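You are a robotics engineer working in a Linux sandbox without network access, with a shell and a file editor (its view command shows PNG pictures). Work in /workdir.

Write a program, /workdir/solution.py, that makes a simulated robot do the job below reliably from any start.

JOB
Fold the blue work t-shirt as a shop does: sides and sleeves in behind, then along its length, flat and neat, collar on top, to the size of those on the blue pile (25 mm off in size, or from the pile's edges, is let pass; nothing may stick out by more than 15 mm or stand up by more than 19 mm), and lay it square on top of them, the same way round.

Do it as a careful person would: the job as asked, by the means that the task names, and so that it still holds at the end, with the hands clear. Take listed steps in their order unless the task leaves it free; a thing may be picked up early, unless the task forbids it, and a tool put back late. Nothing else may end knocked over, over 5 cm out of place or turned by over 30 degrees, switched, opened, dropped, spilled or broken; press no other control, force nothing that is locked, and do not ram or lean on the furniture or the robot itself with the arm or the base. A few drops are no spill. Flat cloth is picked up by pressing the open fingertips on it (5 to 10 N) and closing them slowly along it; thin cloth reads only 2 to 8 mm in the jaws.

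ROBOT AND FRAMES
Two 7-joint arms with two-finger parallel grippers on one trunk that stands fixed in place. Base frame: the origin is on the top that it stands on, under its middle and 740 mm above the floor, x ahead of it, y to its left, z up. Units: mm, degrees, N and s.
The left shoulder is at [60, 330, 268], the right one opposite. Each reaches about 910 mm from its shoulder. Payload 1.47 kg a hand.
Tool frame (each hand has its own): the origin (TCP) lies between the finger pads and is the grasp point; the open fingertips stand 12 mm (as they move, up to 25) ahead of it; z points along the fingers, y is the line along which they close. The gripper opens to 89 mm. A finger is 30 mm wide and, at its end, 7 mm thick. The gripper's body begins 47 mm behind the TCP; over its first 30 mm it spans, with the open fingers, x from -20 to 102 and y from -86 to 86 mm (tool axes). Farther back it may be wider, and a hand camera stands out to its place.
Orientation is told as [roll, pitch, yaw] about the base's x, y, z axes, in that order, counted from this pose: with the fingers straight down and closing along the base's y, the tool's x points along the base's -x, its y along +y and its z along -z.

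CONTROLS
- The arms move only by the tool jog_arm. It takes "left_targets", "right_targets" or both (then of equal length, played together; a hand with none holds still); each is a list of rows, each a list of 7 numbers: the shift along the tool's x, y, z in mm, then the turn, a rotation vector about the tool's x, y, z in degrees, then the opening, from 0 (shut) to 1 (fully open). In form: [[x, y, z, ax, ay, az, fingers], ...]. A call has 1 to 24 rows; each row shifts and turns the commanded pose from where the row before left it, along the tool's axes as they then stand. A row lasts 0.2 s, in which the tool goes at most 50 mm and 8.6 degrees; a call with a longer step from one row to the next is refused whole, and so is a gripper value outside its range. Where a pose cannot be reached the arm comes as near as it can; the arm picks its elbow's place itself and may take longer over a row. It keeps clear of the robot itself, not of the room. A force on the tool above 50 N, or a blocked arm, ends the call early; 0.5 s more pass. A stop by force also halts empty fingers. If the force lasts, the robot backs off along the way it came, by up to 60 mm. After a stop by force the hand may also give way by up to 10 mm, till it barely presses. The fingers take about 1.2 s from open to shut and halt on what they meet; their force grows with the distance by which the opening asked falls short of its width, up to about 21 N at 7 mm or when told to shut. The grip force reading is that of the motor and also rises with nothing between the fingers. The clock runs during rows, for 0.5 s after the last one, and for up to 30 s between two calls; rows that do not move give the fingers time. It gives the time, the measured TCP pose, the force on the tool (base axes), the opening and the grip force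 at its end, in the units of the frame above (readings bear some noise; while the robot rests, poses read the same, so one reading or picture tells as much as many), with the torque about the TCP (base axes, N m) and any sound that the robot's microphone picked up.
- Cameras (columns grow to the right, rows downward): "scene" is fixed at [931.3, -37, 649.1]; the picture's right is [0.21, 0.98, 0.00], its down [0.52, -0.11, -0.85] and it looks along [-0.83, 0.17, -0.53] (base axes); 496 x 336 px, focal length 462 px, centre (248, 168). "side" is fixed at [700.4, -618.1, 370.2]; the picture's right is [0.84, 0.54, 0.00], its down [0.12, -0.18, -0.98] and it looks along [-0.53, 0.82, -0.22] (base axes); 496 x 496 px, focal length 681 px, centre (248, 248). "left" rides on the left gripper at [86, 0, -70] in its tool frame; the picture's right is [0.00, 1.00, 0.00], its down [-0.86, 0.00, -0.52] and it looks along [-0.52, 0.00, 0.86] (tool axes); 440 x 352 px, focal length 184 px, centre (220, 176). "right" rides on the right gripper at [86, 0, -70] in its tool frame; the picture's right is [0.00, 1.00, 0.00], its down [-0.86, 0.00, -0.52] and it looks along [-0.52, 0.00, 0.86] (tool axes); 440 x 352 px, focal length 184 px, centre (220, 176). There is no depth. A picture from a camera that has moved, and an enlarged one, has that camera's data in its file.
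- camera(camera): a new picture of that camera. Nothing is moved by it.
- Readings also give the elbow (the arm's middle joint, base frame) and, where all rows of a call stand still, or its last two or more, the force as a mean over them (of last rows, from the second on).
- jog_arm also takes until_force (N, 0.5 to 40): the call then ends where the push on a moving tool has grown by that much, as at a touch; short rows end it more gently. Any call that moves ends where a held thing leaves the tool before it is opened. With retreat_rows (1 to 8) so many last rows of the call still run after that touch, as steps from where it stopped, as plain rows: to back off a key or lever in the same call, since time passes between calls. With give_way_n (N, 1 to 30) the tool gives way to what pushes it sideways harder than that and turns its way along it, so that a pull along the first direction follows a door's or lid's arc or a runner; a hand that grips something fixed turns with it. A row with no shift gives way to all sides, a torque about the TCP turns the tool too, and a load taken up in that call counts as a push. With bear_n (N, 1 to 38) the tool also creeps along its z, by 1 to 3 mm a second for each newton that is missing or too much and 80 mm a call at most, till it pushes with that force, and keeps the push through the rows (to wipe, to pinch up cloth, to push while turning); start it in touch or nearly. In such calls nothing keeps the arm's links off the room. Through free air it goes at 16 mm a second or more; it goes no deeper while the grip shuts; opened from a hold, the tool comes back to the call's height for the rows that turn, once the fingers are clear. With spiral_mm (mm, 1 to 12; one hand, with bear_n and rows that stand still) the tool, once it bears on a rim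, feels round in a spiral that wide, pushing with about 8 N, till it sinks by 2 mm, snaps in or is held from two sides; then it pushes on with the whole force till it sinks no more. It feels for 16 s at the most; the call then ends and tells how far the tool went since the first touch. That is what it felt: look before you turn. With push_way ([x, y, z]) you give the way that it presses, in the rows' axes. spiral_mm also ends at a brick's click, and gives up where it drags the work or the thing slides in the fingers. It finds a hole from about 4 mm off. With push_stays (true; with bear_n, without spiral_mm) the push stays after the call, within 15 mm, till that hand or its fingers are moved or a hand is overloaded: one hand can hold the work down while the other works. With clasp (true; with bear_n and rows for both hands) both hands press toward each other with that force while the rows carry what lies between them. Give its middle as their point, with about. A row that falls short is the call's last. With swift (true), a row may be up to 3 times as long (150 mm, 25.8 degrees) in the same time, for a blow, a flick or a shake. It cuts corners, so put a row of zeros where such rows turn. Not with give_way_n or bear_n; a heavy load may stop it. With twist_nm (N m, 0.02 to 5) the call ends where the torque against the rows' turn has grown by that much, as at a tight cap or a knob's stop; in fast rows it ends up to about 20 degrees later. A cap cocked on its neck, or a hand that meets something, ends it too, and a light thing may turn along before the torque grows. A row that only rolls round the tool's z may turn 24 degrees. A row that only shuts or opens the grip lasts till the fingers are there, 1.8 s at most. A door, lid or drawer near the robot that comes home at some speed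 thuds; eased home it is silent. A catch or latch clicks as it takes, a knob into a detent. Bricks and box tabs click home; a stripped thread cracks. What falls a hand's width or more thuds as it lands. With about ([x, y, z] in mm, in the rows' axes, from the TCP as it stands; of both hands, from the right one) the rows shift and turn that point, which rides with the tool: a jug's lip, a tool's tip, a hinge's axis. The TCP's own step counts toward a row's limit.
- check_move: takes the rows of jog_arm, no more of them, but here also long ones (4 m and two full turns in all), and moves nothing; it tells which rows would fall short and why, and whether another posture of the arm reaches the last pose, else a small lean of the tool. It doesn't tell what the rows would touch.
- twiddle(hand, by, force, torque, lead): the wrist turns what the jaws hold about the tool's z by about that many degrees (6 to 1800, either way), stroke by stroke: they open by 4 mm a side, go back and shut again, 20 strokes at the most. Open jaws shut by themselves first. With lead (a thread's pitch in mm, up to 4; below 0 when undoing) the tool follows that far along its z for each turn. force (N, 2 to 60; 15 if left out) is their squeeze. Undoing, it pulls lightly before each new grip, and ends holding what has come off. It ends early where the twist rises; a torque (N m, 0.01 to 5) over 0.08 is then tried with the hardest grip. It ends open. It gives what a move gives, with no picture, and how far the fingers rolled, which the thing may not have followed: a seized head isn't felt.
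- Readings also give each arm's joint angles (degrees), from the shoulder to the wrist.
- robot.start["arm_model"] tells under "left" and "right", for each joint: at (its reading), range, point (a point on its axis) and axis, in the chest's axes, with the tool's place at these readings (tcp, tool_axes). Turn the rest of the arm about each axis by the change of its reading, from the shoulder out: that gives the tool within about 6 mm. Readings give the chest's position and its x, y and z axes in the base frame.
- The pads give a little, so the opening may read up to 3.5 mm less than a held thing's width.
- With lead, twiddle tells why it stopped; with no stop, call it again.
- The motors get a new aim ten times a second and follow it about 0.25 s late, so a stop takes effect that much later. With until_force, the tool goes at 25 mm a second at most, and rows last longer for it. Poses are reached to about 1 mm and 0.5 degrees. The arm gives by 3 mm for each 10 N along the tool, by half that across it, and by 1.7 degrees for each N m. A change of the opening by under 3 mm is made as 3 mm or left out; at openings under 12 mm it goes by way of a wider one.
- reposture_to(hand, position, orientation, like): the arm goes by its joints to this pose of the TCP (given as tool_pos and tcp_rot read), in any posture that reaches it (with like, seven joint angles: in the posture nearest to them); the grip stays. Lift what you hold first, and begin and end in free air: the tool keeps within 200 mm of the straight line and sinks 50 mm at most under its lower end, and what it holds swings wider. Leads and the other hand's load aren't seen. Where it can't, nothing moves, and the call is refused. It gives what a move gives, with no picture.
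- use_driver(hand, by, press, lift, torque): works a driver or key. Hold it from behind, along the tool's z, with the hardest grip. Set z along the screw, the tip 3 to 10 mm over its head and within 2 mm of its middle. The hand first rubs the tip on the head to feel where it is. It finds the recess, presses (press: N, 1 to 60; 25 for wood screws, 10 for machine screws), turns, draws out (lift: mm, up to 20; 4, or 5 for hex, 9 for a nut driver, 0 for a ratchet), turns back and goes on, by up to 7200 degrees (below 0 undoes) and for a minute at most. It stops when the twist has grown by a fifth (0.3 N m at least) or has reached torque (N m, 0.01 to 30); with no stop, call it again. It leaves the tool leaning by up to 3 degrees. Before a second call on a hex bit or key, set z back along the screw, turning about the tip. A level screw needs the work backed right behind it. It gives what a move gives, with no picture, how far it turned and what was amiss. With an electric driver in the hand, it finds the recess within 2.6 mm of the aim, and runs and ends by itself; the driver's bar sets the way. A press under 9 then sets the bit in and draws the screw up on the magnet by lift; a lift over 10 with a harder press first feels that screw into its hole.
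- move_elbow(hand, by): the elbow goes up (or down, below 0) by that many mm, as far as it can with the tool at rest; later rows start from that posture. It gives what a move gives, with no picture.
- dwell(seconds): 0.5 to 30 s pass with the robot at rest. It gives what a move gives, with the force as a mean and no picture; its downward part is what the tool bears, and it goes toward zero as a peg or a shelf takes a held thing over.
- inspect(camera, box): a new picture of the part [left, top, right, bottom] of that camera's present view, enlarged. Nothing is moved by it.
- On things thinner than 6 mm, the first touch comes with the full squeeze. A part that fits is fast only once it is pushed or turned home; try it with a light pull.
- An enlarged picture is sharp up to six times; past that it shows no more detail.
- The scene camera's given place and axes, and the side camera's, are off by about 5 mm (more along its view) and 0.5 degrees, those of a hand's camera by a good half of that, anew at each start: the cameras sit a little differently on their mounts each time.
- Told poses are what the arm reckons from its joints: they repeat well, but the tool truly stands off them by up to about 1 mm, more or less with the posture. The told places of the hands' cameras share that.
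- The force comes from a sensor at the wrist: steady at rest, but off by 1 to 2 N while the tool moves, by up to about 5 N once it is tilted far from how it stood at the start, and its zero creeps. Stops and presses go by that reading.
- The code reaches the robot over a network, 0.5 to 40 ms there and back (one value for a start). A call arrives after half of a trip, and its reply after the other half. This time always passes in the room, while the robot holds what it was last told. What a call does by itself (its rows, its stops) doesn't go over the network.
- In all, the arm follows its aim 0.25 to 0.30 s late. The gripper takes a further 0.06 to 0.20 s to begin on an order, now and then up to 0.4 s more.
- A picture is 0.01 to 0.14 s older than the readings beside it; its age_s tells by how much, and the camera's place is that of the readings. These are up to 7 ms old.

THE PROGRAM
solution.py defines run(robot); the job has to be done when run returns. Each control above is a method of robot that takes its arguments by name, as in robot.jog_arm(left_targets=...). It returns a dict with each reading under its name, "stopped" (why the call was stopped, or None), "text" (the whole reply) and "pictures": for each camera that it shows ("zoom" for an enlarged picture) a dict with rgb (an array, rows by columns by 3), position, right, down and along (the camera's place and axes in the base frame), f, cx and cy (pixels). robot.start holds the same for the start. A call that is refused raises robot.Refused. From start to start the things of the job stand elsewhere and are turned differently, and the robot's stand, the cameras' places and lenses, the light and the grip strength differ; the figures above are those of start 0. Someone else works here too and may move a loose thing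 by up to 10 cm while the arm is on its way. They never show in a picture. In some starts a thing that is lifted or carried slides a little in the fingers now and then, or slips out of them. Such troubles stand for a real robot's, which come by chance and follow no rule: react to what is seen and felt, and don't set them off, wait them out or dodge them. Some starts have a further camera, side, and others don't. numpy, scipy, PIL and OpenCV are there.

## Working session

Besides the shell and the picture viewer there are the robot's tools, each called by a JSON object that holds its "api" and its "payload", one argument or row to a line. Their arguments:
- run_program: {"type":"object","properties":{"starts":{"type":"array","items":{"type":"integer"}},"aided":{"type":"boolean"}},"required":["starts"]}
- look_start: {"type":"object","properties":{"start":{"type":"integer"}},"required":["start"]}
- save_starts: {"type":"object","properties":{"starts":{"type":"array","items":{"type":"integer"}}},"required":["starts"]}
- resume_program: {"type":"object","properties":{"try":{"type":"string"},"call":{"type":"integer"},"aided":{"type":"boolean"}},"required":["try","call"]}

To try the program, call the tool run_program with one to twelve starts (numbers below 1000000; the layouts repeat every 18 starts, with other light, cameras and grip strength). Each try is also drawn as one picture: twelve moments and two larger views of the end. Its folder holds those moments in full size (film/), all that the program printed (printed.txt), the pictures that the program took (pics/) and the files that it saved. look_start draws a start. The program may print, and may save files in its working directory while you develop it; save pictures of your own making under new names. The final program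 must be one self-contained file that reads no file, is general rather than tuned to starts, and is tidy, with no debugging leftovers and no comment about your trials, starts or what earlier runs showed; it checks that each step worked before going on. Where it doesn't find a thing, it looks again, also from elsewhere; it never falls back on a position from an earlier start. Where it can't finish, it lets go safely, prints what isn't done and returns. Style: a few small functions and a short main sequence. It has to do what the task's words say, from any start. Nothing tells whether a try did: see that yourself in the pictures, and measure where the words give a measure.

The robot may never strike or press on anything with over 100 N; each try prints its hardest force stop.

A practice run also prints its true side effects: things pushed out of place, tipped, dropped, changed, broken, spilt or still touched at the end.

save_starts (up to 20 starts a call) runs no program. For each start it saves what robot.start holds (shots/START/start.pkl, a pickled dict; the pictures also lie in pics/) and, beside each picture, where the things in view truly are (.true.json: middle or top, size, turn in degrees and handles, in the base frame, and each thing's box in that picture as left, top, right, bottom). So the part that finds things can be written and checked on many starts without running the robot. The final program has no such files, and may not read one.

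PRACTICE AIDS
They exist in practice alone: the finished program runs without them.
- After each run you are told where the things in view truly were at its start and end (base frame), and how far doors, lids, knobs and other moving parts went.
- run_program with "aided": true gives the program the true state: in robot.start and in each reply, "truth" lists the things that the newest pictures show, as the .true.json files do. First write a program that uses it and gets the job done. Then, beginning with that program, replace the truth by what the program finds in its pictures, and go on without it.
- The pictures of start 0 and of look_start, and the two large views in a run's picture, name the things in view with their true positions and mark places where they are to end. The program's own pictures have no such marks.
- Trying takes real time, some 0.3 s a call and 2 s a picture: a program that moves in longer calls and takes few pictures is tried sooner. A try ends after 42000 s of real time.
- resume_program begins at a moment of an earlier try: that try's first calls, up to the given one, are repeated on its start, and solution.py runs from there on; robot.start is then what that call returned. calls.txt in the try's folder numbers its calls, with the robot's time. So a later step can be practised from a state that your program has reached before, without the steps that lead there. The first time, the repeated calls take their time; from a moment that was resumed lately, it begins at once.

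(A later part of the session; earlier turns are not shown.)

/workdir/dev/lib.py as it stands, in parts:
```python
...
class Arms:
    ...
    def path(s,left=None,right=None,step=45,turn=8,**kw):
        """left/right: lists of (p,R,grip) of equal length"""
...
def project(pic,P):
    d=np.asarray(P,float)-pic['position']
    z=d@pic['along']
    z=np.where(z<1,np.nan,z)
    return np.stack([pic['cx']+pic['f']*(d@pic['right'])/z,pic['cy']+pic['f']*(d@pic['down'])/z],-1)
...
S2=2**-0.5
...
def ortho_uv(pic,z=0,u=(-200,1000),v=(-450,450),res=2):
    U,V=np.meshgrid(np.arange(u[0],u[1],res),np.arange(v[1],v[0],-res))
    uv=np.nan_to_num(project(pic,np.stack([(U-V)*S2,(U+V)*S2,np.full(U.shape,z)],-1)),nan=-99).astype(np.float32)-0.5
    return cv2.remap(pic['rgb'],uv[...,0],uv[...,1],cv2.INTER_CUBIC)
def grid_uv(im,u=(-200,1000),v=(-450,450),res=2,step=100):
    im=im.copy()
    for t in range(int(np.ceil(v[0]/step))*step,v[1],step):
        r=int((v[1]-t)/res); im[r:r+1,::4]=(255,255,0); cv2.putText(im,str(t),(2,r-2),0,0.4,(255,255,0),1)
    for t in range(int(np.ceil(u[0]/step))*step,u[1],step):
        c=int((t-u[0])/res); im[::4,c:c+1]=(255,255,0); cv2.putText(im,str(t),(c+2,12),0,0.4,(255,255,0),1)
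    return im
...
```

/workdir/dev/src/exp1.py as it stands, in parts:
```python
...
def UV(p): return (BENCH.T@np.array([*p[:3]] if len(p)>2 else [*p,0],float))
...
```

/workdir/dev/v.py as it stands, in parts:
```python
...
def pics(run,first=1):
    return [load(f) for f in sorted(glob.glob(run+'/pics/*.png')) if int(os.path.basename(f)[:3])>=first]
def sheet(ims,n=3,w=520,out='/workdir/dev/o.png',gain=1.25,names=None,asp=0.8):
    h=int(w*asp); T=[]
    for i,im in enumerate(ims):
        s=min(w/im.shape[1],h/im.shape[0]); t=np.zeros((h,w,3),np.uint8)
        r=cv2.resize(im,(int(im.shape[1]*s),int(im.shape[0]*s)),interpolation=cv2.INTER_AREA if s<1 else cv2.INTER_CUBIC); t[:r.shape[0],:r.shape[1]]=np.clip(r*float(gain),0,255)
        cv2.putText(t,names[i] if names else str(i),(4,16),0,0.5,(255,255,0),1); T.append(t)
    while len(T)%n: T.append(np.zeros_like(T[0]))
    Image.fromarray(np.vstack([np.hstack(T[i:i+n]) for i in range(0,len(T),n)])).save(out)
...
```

{"api": "run_program", "payload": {
  "starts": [1,2,3,4,5,7,8,9,11,13,14,15],
  "aided": true
}}

```text
start 1: the program ran to its end; ended at 127 s after 87 calls; force stops 0; side effects: none; picture: runs/011_start1/film.png
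truly, at the start (base frame, mm): blue work t-shirt middle [319.0, 78.0, 17.0], its own corners (two of the hem, then the upper outer ends) [[328.0, -126.0, 2.0], [344.0, 57.0, 6.0], [358.0, -23.0, 1.0], [155.0, -148.0, 3.0]], the middle of its top edge [118.0, 64.0, 6.0], 29% lying open; folded blue t-shirt middle [604.0, 486.0, 29.0], turned 54.0 degrees; folded blue t-shirt middle [593.0, 478.0, 9.0], turned 51.0 degrees
truly, at the end (base frame, mm): blue work t-shirt middle [599.0, 467.0, 51.0], its own corners (two of the hem, then the upper outer ends) [[403.0, 398.0, 23.0], [581.0, 668.0, 42.0], [573.0, 637.0, 45.0], [476.0, 453.0, 42.0]], the middle of its top edge [428.0, 526.0, 45.0], 33% lying open; folded blue t-shirt middle [604.0, 486.0, 29.0], turned 54.0 degrees; folded blue t-shirt middle [593.0, 478.0, 9.0], turned 51.0 degrees

start 2: the program ran to its end; ended at 139 s after 87 calls; force stops 0; side effects: none; picture: runs/011_start2/film.png
truly, at the start (base frame, mm): blue work t-shirt middle [302.0, 102.0, 17.0], its own corners (two of the hem, then the upper outer ends) [[306.0, -102.0, 2.0], [327.0, 81.0, 6.0], [339.0, 0.0, 1.0], [133.0, -120.0, 3.0]], the middle of its top edge [102.0, 93.0, 6.0], 29% lying open; folded blue t-shirt middle [636.0, 474.0, 29.0], turned 47.0 degrees; folded blue t-shirt middle [628.0, 473.0, 9.0], turned 45.0 degrees
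truly, at the end (base frame, mm): blue work t-shirt middle [635.0, 473.0, 54.0], its own corners (two of the hem, then the upper outer ends) [[479.0, 474.0, 45.0], [643.0, 648.0, 42.0], [628.0, 639.0, 59.0], [569.0, 496.0, 50.0]], the middle of its top edge [497.0, 579.0, 41.0], 33% lying open; folded blue t-shirt middle [636.0, 474.0, 29.0], turned 47.0 degrees; folded blue t-shirt middle [628.0, 473.0, 9.0], turned 45.0 degrees

start 3: the program ran to its end; ended at 122 s after 87 calls; force stops 0; side effects: none; picture: runs/011_start3/film.png
truly, at the start (base frame, mm): blue work t-shirt middle [309.0, 124.0, 17.0], its own corners (two of the hem, then the upper outer ends) [[254.0, -73.0, 2.0], [326.0, 96.0, 6.0], [314.0, 15.0, 1.0], [83.0, -41.0, 3.0]], the middle of its top edge [113.0, 172.0, 6.0], 29% lying open
truly, at the end (base frame, mm): blue work t-shirt middle [650.0, 492.0, 48.0], its own corners (two of the hem, then the upper outer ends) [[505.0, 446.0, 42.0], [739.0, 639.0, 2.0], [615.0, 688.0, 41.0], [553.0, 495.0, 40.0]], the middle of its top edge [485.0, 613.0, 28.0], 37% lying open; folded blue t-shirt middle [635.0, 492.0, 29.0], turned 47.0 degrees; folded blue t-shirt middle [628.0, 491.0, 9.0], turned 45.0 degrees

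start 4: the program ran to its end; ended at 130 s after 87 calls; force stops 2, the hardest at 77 N; side effects: none; picture: runs/011_start4/film.png
truly, at the start (base frame, mm): blue work t-shirt middle [275.0, 92.0, 17.0], its own corners (two of the hem, then the upper outer ends) [[248.0, -110.0, 2.0], [297.0, 67.0, 6.0], [296.0, -15.0, 1.0], [74.0, -101.0, 3.0]], the middle of its top edge [75.0, 114.0, 6.0], 29% lying open; folded blue t-shirt middle [573.0, 436.0, 29.0], turned 48.0 degrees; folded blue t-shirt middle [566.0, 434.0, 9.0], turned 45.0 degrees
truly, at the end (base frame, mm): blue work t-shirt middle [444.0, 382.0, 54.0], its own corners (two of the hem, then the upper outer ends) [[345.0, 352.0, 13.0], [369.0, 303.0, 3.0], [351.0, 458.0, 23.0], [362.0, 397.0, 69.0]], the middle of its top edge [379.0, 477.0, 16.0], 19% lying open; folded blue t-shirt middle [583.0, 429.0, 29.0], turned 43.0 degrees; folded blue t-shirt middle [587.0, 415.0, 9.0], turned 49.0 degrees

start 5: the program ran to its end; ended at 126 s after 87 calls; force stops 0; side effects: none; picture: runs/011_start5/film.png
truly, at the start (base frame, mm): blue work t-shirt middle [304.0, 94.0, 17.0], its own corners (two of the hem, then the upper outer ends) [[249.0, -103.0, 2.0], [322.0, 66.0, 6.0], [310.0, -15.0, 1.0], [78.0, -70.0, 3.0]], the middle of its top edge [109.0, 143.0, 6.0], 30% lying open; folded blue t-shirt middle [578.0, 531.0, 29.0], turned 36.0 degrees; folded blue t-shirt middle [574.0, 532.0, 9.0], turned 34.0 degrees
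truly, at the end (base frame, mm): blue work t-shirt middle [583.0, 519.0, 52.0], its own corners (two of the hem, then the upper outer ends) [[421.0, 503.0, 17.0], [668.0, 651.0, 28.0], [579.0, 664.0, 46.0], [467.0, 545.0, 40.0]], the middle of its top edge [443.0, 643.0, 50.0], 35% lying open; folded blue t-shirt middle [578.0, 531.0, 29.0], turned 36.0 degrees; folded blue t-shirt middle [574.0, 532.0, 9.0], turned 34.0 degrees

start 7: the program ran to its end; ended at 127 s after 87 calls; force stops 0; side effects: none; picture: runs/011_start7/film.png
truly, at the start (base frame, mm): blue work t-shirt middle [322.0, 77.0, 17.0], its own corners (two of the hem, then the upper outer ends) [[290.0, -124.0, 2.0], [343.0, 52.0, 6.0], [340.0, -30.0, 1.0], [116.0, -112.0, 3.0]], the middle of its top edge [123.0, 103.0, 6.0], 29% lying open; folded blue t-shirt middle [634.0, 476.0, 29.0], turned 39.0 degrees; folded blue t-shirt middle [632.0, 480.0, 9.0], turned 37.0 degrees
truly, at the end (base frame, mm): blue work t-shirt middle [653.0, 469.0, 53.0], its own corners (two of the hem, then the upper outer ends) [[467.0, 481.0, 43.0], [685.0, 644.0, 25.0], [626.0, 597.0, 43.0], [521.0, 499.0, 42.0]], the middle of its top edge [540.0, 594.0, 41.0], 33% lying open; folded blue t-shirt middle [634.0, 476.0, 29.0], turned 39.0 degrees; folded blue t-shirt middle [632.0, 480.0, 9.0], turned 37.0 degrees

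start 8: the program ran to its end; ended at 135 s after 87 calls; force stops 0; side effects: none; picture: runs/011_start8/film.png
truly, at the start (base frame, mm): blue work t-shirt middle [328.0, 87.0, 17.0], its own corners (two of the hem, then the upper outer ends) [[296.0, -115.0, 2.0], [349.0, 61.0, 6.0], [346.0, -21.0, 1.0], [123.0, -102.0, 3.0]], the middle of its top edge [129.0, 113.0, 6.0], 29% lying open; folded blue t-shirt middle [630.0, 478.0, 29.0], turned 44.0 degrees; folded blue t-shirt middle [625.0, 481.0, 9.0], turned 41.0 degrees
truly, at the end (base frame, mm): blue work t-shirt middle [619.0, 466.0, 55.0], its own corners (two of the hem, then the upper outer ends) [[413.0, 432.0, 13.0], [626.0, 596.0, 41.0], [629.0, 619.0, 42.0], [543.0, 509.0, 52.0]], the middle of its top edge [471.0, 551.0, 47.0], 31% lying open; folded blue t-shirt middle [630.0, 478.0, 29.0], turned 44.0 degrees; folded blue t-shirt middle [625.0, 481.0, 9.0], turned 41.0 degrees

start 9: the program ran to its end; ended at 131 s after 88 calls; force stops 0; side effects: none; picture: runs/011_start9/film.png
truly, at the start (base frame, mm): blue work t-shirt middle [365.0, 66.0, 17.0], its own corners (two of the hem, then the upper outer ends) [[339.0, -137.0, 2.0], [386.0, 41.0, 6.0], [386.0, -41.0, 1.0], [165.0, -130.0, 3.0]], the middle of its top edge [164.0, 85.0, 6.0], 29% lying open; folded blue t-shirt middle [662.0, 471.0, 29.0], turned 50.0 degrees; folded blue t-shirt middle [653.0, 467.0, 9.0], turned 48.0 degrees
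truly, at the end (base frame, mm): blue work t-shirt middle [654.0, 498.0, 48.0], its own corners (two of the hem, then the upper outer ends) [[499.0, 418.0, 29.0], [681.0, 651.0, 3.0], [664.0, 658.0, 40.0], [522.0, 465.0, 56.0]], the middle of its top edge [513.0, 613.0, 35.0], 38% lying open; folded blue t-shirt middle [663.0, 470.0, 29.0], turned 50.0 degrees; folded blue t-shirt middle [654.0, 466.0, 9.0], turned 48.0 degrees

start 11: the program ran to its end; ended at 138 s after 87 calls; force stops 0; side effects: none; picture: runs/011_start11/film.png
truly, at the start (base frame, mm): blue work t-shirt middle [316.0, 99.0, 17.0], its own corners (two of the hem, then the upper outer ends) [[294.0, -104.0, 2.0], [338.0, 75.0, 6.0], [339.0, -7.0, 1.0], [120.0, -100.0, 3.0]], the middle of its top edge [115.0, 115.0, 6.0], 29% lying open; folded blue t-shirt middle [606.0, 482.0, 29.0], turned 39.0 degrees; folded blue t-shirt middle [604.0, 486.0, 9.0], turned 36.0 degrees
truly, at the end (base frame, mm): blue work t-shirt middle [591.0, 469.0, 54.0], its own corners (two of the hem, then the upper outer ends) [[482.0, 512.0, 41.0], [628.0, 625.0, 41.0], [597.0, 611.0, 45.0], [506.0, 523.0, 60.0]], the middle of its top edge [449.0, 599.0, 40.0], 34% lying open; folded blue t-shirt middle [606.0, 482.0, 29.0], turned 39.0 degrees; folded blue t-shirt middle [604.0, 486.0, 9.0], turned 36.0 degrees

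start 13: the program ran to its end; ended at 128 s after 87 calls; force stops 0; side effects: none; picture: runs/011_start13/film.png
truly, at the start (base frame, mm): blue work t-shirt middle [286.0, 141.0, 17.0], its own corners (two of the hem, then the upper outer ends) [[286.0, -64.0, 2.0], [311.0, 118.0, 6.0], [321.0, 37.0, 1.0], [113.0, -78.0, 3.0]], the middle of its top edge [85.0, 135.0, 6.0], 29% lying open; folded blue t-shirt middle [594.0, 529.0, 29.0], turned 43.0 degrees; folded blue t-shirt middle [589.0, 532.0, 9.0], turned 41.0 degrees
truly, at the end (base frame, mm): blue work t-shirt middle [601.0, 527.0, 48.0], its own corners (two of the hem, then the upper outer ends) [[419.0, 507.0, 2.0], [667.0, 711.0, 8.0], [556.0, 637.0, 45.0], [452.0, 530.0, 46.0]], the middle of its top edge [495.0, 678.0, 47.0], 35% lying open; folded blue t-shirt middle [594.0, 529.0, 29.0], turned 43.0 degrees; folded blue t-shirt middle [589.0, 532.0, 9.0], turned 41.0 degrees

start 14: the program ran to its end; ended at 136 s after 88 calls; force stops 0; side effects: none; picture: runs/011_start14/film.png
truly, at the start (base frame, mm): blue work t-shirt middle [322.0, 87.0, 17.0], its own corners (two of the hem, then the upper outer ends) [[314.0, -117.0, 2.0], [345.0, 64.0, 6.0], [352.0, -17.0, 1.0], [140.0, -125.0, 3.0]], the middle of its top edge [121.0, 89.0, 6.0], 29% lying open; folded blue t-shirt middle [615.0, 482.0, 29.0], turned 47.0 degrees; folded blue t-shirt middle [608.0, 481.0, 9.0], turned 45.0 degrees
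truly, at the end (base frame, mm): blue work t-shirt middle [630.0, 482.0, 49.0], its own corners (two of the hem, then the upper outer ends) [[433.0, 472.0, 49.0], [655.0, 636.0, 15.0], [627.0, 674.0, 31.0], [557.0, 472.0, 45.0]], the middle of its top edge [458.0, 550.0, 42.0], 35% lying open; folded blue t-shirt middle [615.0, 482.0, 29.0], turned 47.0 degrees; folded blue t-shirt middle [608.0, 481.0, 9.0], turned 45.0 degrees

start 15: the program ran to its end; ended at 127 s after 87 calls; force stops 0; side effects: none; picture: runs/011_start15/film.png
truly, at the start (base frame, mm): blue work t-shirt middle [320.0, 94.0, 17.0], its own corners (two of the hem, then the upper outer ends) [[307.0, -110.0, 2.0], [343.0, 70.0, 6.0], [348.0, -12.0, 1.0], [133.0, -114.0, 3.0]], the middle of its top edge [119.0, 101.0, 6.0], 29% lying open; folded blue t-shirt middle [587.0, 511.0, 29.0], turned 46.0 degrees; folded blue t-shirt middle [581.0, 512.0, 9.0], turned 43.0 degrees
truly, at the end (base frame, mm): blue work t-shirt middle [577.0, 571.0, 65.0], its own corners (two of the hem, then the upper outer ends) [[665.0, 474.0, 47.0], [601.0, 646.0, 42.0], [531.0, 612.0, 94.0], [438.0, 442.0, 2.0]], the middle of its top edge [506.0, 578.0, 52.0], 24% lying open; folded blue t-shirt middle [587.0, 511.0, 29.0], turned 46.0 degrees; folded blue t-shirt middle [581.0, 512.0, 9.0], turned 43.0 degrees
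```

```bash
cd /workdir; tail -1 runs/011_start2/log.txt | cut -c1-60; python3 - <<'E'
import sys; sys.path.insert(0,'/workdir/dev')
from v import *
S=[1,2,3,4,5,7,8,9,11,13,14,15]; ims=[]
for s in S:
    P=[p for p in pics(f'/workdir/runs/011_start{s}') if 'left' in p['name']]
    p=P[-1]; c=UV(p['position'])
    ims.append(grid_uv(ortho_uv(p,45,(c[0]-230,c[0]+230),(c[1]-250,c[1]+250),1.1),(c[0]-230,c[0]+230) and (int(c[0]-230),int(c[0]+230)),(int(c[1]-250),int(c[1]+250)),1.1,1000))
sheet(ims,4,420,names=[str(s) for s in S],asp=1.09,gain=1.2)
E
```

```text
   pic scene [[674, -4, 45], [913, 4, 42], [896, 8, 59], [75
```

View /workdir/dev/o.png

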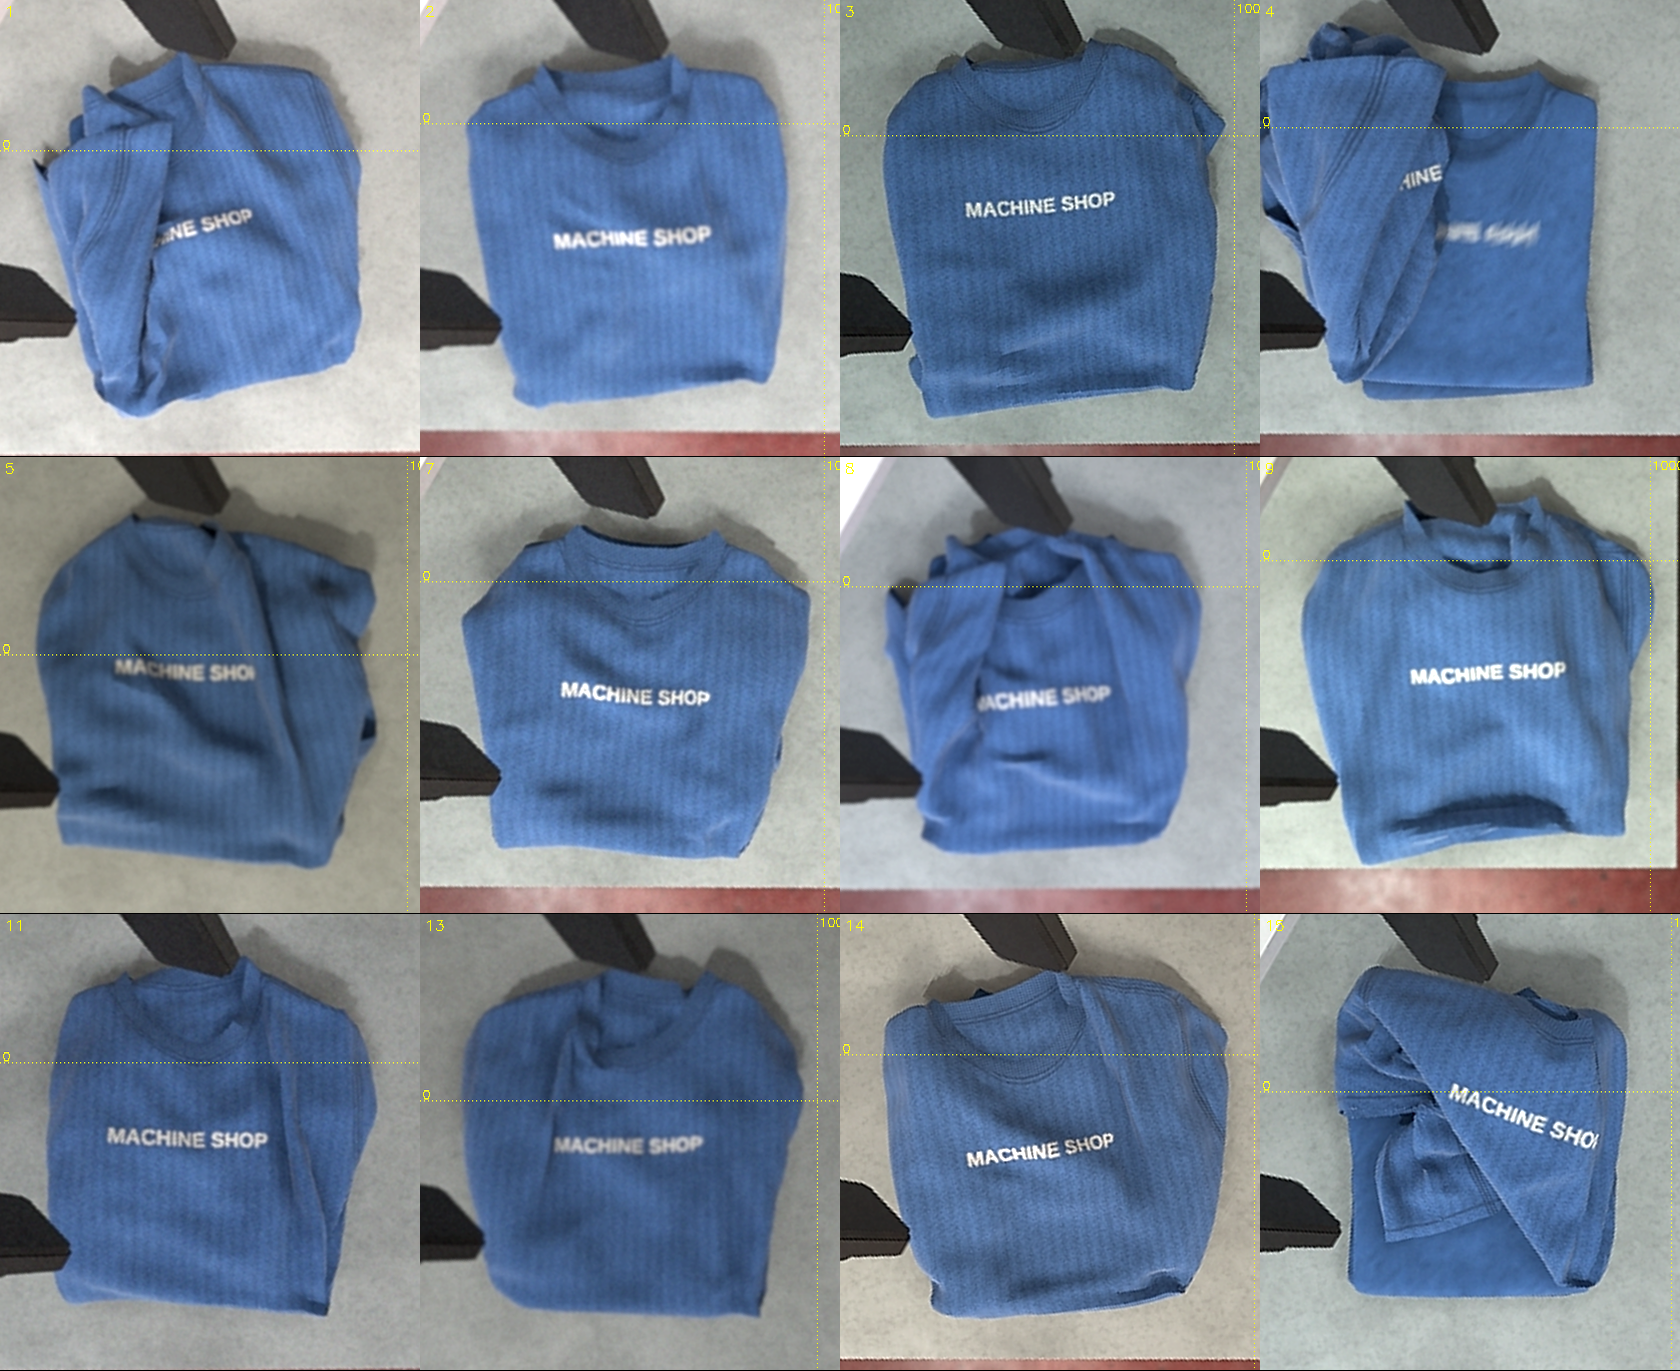

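```bash
cd /workdir; grep -v ' pic ' runs/011_start2/log.txt | sed -E 's/ q\[[^]]*\]//g' | cut -c1-170; ls runs/011_start2/pics/*.png | xargs -n1 basename | tr '\n' ' '
```

```text
(302, 102) {'sw0': 20, 'sw1': 30, 'sw2': 25, 'sw3': 25, 'span': 535, 'tension': 18, 'lift': 245, 'lean': 20, 'back': 225, 'spin': 0, 'dten': 8, 'dstep': 48, 'hemflap': 94
1 A t3.2 r3 |l [768, -78, 324] F[0.3, -0.1, -1.4] w88.7 |r [321, -334, 306] F[0.1, 0.2, -0.2] w88.7 
3 A t6.9 r6 |l [768, -78, 325] F[-0.1, -0.4, -1.0] w88.7 |r [256, -174, 394] F[-1.6, 0.8, -0.9] w88.7 
5 A tip t8.7 r8 |l [768, -78, 325] F[0.4, -0.4, -0.9] w88.7 |r [80, -450, 274] F[0.2, 0.4, -0.3] w88.7 
6 A tip t11.6 r10 |l [59, -172, 150] F[0.1, -0.0, 0.2] w88.7 |r [81, -450, 275] F[0.1, 0.4, -0.5] w88.7 
7 A tip t13.1 r23 |l [39, -172, 6] F[0.1, -0.1, 0.2] w35.5 |r [81, -450, 275] F[-0.1, 0.2, -0.6] w88.7 
8 A tip t20.7 r261 |l [38, -175, 3] F[0.5, -0.5, 5.9] w4.8 |r [81, -450, 275] F[-0.1, 0.3, -0.6] w88.7 
9 A hem t23.3 r347 |l [240, -132, 198] F[-0.1, -0.1, -0.1] w4.4 |r [79, -351, 175] F[-0.1, 0.8, -0.8] w35.9 
11 A hem t25.1 r402 |l [239, -133, 198] F[0.1, -0.2, -0.2] w4.4 |r [166, -270, 7] F[0.1, 0.1, -0.4] w35.9 
12 A hem t32.0 r633 |l [239, -133, 197] F[0.1, -0.2, -0.2] w4.4 |r [168, -271, 3] F[0.8, 0.1, 6.7] w4.4 
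13 A out t35.8 r742 |l [464, -454, 431] F[0.9, 0.1, -2.0] w4.0 |r [42, -455, 426] F[0.7, -0.0, 0.6] w3.6 
14 A out t37.5 r779 |l [575, -454, 430] F[0.0, 0.1, -2.3] w4.0 |r [42, -455, 426] F[1.3, -0.0, 0.7] w3.6 
16 A in t42.5 r900 |l [427, 97, 11] F[-0.1, -0.4, 1.4] w4.0 |r [-70, -63, 13] F[-0.1, -0.2, -0.4] w3.6 
18 B right t44.5 r951 |l [427, 96, 11] F[-0.1, -0.5, 1.0] w4.0 |r [-72, -64, 13] F[0.1, 0.1, -0.3] w26.4 
19 B right t45.6 r979 |l [427, 96, 11] F[-0.2, -0.2, 1.3] w4.0 |r [-68, -63, 117] F[0.4, 0.4, -0.1] w26.4 
20 B right t47.1 r1012 |l [427, 96, 11] F[-0.1, -0.4, 1.1] w4.0 |r [176, -205, 305] F[-1.6, 0.9, -1.1] w26.4 
axis 7.879403107239764 696.2018385497125
22 B right t48.5 r1043 |l [427, 96, 11] F[-0.0, -0.4, 1.1] w4.0 |r [-39, -147, 100] F[0.2, 0.1, -0.1] w26.4 
23 B right t49.7 r1071 |l [427, 96, 11] F[-0.5, -0.2, 1.3] w4.0 |r [-54, -147, 7] F[0.1, 0.2, -0.3] w35.5 
24 B right t57.2 r1275 |l [427, 96, 11] F[-0.1, -0.3, 1.1] w4.0 |r [-52, -146, 3] F[-0.1, 0.8, 5.6] w4.0 
26 B left t58.6 r1307 |l [427, 96, 11] F[0.4, 0.1, 0.5] w27.2 |r [-52, -146, 3] F[-0.1, 0.8, 5.7] w4.0 
27 B left t60.6 r1353 |l [485, 77, 75] F[0.2, 0.2, 0.2] w27.2 |r [-52, -146, 3] F[0.0, 0.8, 5.7] w4.0 
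28 B left t62.6 r1401 |l [611, -104, 304] F[0.2, 0.1, -1.1] w27.2 |r [-52, -146, 3] F[-0.1, 0.8, 5.7] w4.0 
31 B left t65.1 r1454 |l [548, -73, 110] F[0.2, 0.1, 0.2] w27.2 |r [-52, -146, 3] F[-0.1, 0.8, 5.6] w4.0 
32 B left t66.3 r1478 |l [547, -72, 6] F[-0.2, -0.1, 0.8] w35.1 |r [-52, -146, 3] F[-0.1, 0.8, 5.8] w4.0 
33 B left t73.3 r1648 |l [549, -74, 2] F[-0.9, 0.4, 9.0] w4.0 |r [-52, -146, 3] F[-0.2, 0.8, 5.8] w4.0 
35 B fold t75.2 r1691 |l [609, -143, 241] F[-0.9, -0.1, -1.1] w4.0 |r [5, -294, 243] F[1.1, -0.0, -0.8] w3.2 
38 B fold t77.7 r1752 |l [508, 94, 5] F[0.7, -0.4, 0.1] w4.0 |r [-78, -63, 5] F[0.1, -0.7, 4.1] w3.2 
40 B fold t79.9 r1813 |l [508, 94, 6] F[-0.7, 0.6, 3.5] w27.2 |r [-78, -63, 6] F[-0.2, 0.8, 0.7] w26.0 
41 B fold t81.0 r1841 |l [509, 107, 68] F[1.0, 0.1, -0.6] w26.8 |r [-75, -63, 69] F[-0.1, 0.1, 0.0] w26.4 
42 C look t83.1 r1884 |l [629, -45, 303] F[0.1, 0.1, -1.0] w26.8 |r [-75, -63, 69] F[-0.1, 0.2, 0.0] w26.4 
43 C look t84.8 r1915 |l [629, -45, 303] F[-0.1, -0.2, -1.2] w26.8 |r [166, -205, 305] F[-1.6, 0.6, -1.1] w26.4 
47 C pinch t86.1 r1946 |l [629, -45, 304] F[0.2, -0.2, -0.8] w26.8 |r [4, -315, 100] F[0.4, -0.1, -0.2] w26.4 
48 C pinch t89.0 r2011 |l [576, -162, 110] F[-0.4, 0.1, 0.0] w26.8 |r [5, -315, 100] F[0.3, -0.1, -0.1] w26.4 
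49 C pinch t90.3 r2042 |l [576, -162, 5] F[0.2, -0.1, -0.1] w35.9 |r [-11, -315, 6] F[0.4, 0.2, 0.3] w35.1 
50 C pinch t97.9 r2270 |l [578, -163, 2] F[0.2, 0.8, 6.5] w3.6 |r [-10, -315, 4] F[0.6, -0.5, 4.7] w2.9 
53 C fold t100.3 r2327 |l [535, 61, 240] F[-0.4, -0.2, -0.5] w3.6 |r [-69, -98, 243] F[1.3, 0.4, -0.6] w2.9 
56 C fold t102.7 r2382 |l [578, -162, 5] F[-1.6, 0.6, 1.2] w3.6 |r [-8, -316, 5] F[-0.2, 0.8, 0.9] w2.9 
58 C fold t104.1 r2415 |l [579, -162, 7] F[0.0, 0.4, 3.1] w26.8 |r [-8, -317, 5] F[-1.1, 0.1, 1.9] w27.2 
59 C fold t105.0 r2432 |l [581, -174, 68] F[-0.1, -0.3, 0.3] w26.4 |r [1, -326, 67] F[-0.2, 0.1, -0.9] w26.8 
60 D look t108.2 r2434 |l [629, -47, 304] F[0.4, 0.1, -1.0] w26.4 |r [1, -326, 67] F[-0.4, 0.3, -1.1] w26.8 
61 D look t109.7 r2436 |l [629, -47, 304] F[0.4, 0.3, -1.1] w26.4 |r [166, -204, 305] F[-2.1, 0.4, -1.2] w26.8 
65 D pinch t112.7 r2440 |l [629, -47, 304] F[0.2, -0.1, -0.9] w26.4 |r [203, 4, 110] F[0.0, 0.1, -0.1] w26.8 
66 D pinch t114.4 r2441 |l [382, -225, 110] F[0.2, 0.4, 0.2] w26.4 |r [203, 4, 110] F[-0.3, -0.1, -0.7] w26.8 
67 D pinch t116.0 r2449 |l [282, -224, 6] F[0.3, 0.6, 0.0] w35.5 |r [223, 5, 6] F[-0.1, -0.5, 0.1] w35.1 
68 D pinch t123.1 r2651 |l [283, -226, 2] F[1.4, 0.4, 6.0] w3.6 |r [225, 6, 5] F[-0.5, -0.8, 7.5] w7.2 
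71 D lift t126.2 r2722 |l [561, -214, 406] F[0.5, 0.4, -0.9] w2.5 |r [339, -110, 405] F[-1.4, 0.7, -1.9] w6.5 
74 D over t128.8 r2778 |l [899, 72, 417] F[0.3, -0.3, -1.2] w2.5 |r [655, 64, 419] F[-4.1, 0.4, -1.5] w5.1 
78 D drape t132.8 r2872 |l [919, -276, 51] F[-0.7, 0.1, -0.6] w2.5 |r [673, -281, 53] F[-3.3, 3.1, 4.5] w4.8 
82 D off t136.0 r2923 |l [918, -277, 51] F[-0.3, 0.1, 0.1] w26.4 |r [672, -281, 55] F[-2.6, 0.2, -0.9] w26.8 
83 D off t137.3 r2938 |l [898, -278, 150] F[-0.3, 0.0, -0.8] w26.4 |r [642, -282, 136] F[-2.8, 0.1, -0.7] w26.8 
84 D off t139.4 r2939 |l [765, -102, 304] F[0.3, -0.1, -1.2] w88.7 |r [401, -330, 201] F[-2.2, 0.2, -0.7] w44.1 
000_left.png 000_right.png 000_scene.png 000_side.png 002_left.png 005_right.png 013_right.png 020_scene.png 022_scene.png 026_right.png 032_right.png 037_left.png 038_scene.png 043_left.png 045_scene.png 046_side.png 048_scene.png 054_left.png 055_right.png 056_scene.png 063_left.png 064_right.png 066_scene.png 067_side.png 069_scene.png 075_left.png 076_right.png 077_scene.png 084_left.png 085_right.png 087_scene.png 088_side.png 090_scene.png 091_side.png 092_right.png 094_scene.png 095_left.png 096_right.png 100_left.png 101_side.png 102_scene.png 
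```

```bash
cd /workdir; cat >> dev/v.py <<'E'
def finger_mask(shape,opening=0.3):
    m=np.ones(shape[:2],np.uint8)
    m[312:]=0
    return m
def comp(ps,u=(-180,760),v=(-420,200),res=2,z=2):
    U,V=np.meshgrid(np.arange(u[0],u[1],res),np.arange(v[1],v[0],-res)); P=np.stack([(U-V)*S2,(U+V)*S2,np.full(U.shape,z)],-1)
    out=np.zeros(U.shape+(3,),np.uint8); best=np.full(U.shape,-1e9)
    for p in ps:
        uv=np.nan_to_num(project(p,P),nan=-99).astype(np.float32)-.5
        im=cv2.remap(p['rgb'],uv[...,0],uv[...,1],cv2.INTER_CUBIC); f=im.astype(float)
        ok=(uv[...,0]>0)&(uv[...,0]<p['rgb'].shape[1]-1)&(uv[...,1]>0)&(uv[...,1]<p['rgb'].shape[0]*.88)
        blue=(f[...,2]-f[...,0])/(f.sum(-1)+30)>.1
        sc=np.where(ok,-np.linalg.norm(P-p['position'],axis=-1)-600*((uv[...,1]>200)&(np.abs(uv[...,0]-220)<150)&~blue),-1e8)
        k=sc>best; out[k]=im[k]; best[k]=sc[k]
    return out
def stage(run,S,pick,n=3,w=600,u=(-180,760),v=(-420,200),z=2,gain=1.2):
    ims=[]
    for s in S:
        P=pics(f'/workdir/runs/{run:03d}_start{s}'); L=[p for p in P if 'left' in p['name']]; R=[p for p in P if 'right' in p['name']]
        res=(u[1]-u[0])/w
        try: ims.append(grid_uv(comp(pick(L,R,P),u,v,res,z),u,v,res,200))
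        except IndexError: ims.append(np.zeros((10,10,3),np.uint8))
    sheet(ims,n,w,names=[str(s) for s in S],asp=(v[1]-v[0])/(u[1]-u[0]),gain=gain)
E
python3 - <<'E'
import sys; sys.path.insert(0,'/workdir/dev')
from v import *
S=[1,2,3,4,5,7,8,9,11,13,14,15]
stage(11,S,lambda L,R,P:[L[1],R[2]])
E
cp dev/o.png dev/o1.png; python3 - <<'E'
import sys; sys.path.insert(0,'/workdir/dev')
from v import *
S=[1,2,3,4,5,7,8,9,11,13,14,15]
stage(11,S,lambda L,R,P:[L[3],R[4]])
E
cp dev/o.png dev/o2.png; python3 - <<'E'
import sys; sys.path.insert(0,'/workdir/dev')
from v import *
S=[1,2,3,4,5,7,8,9,11,13,14,15]
stage(11,S,lambda L,R,P:[L[5],R[6]])
E
```

```text
(no output)
```

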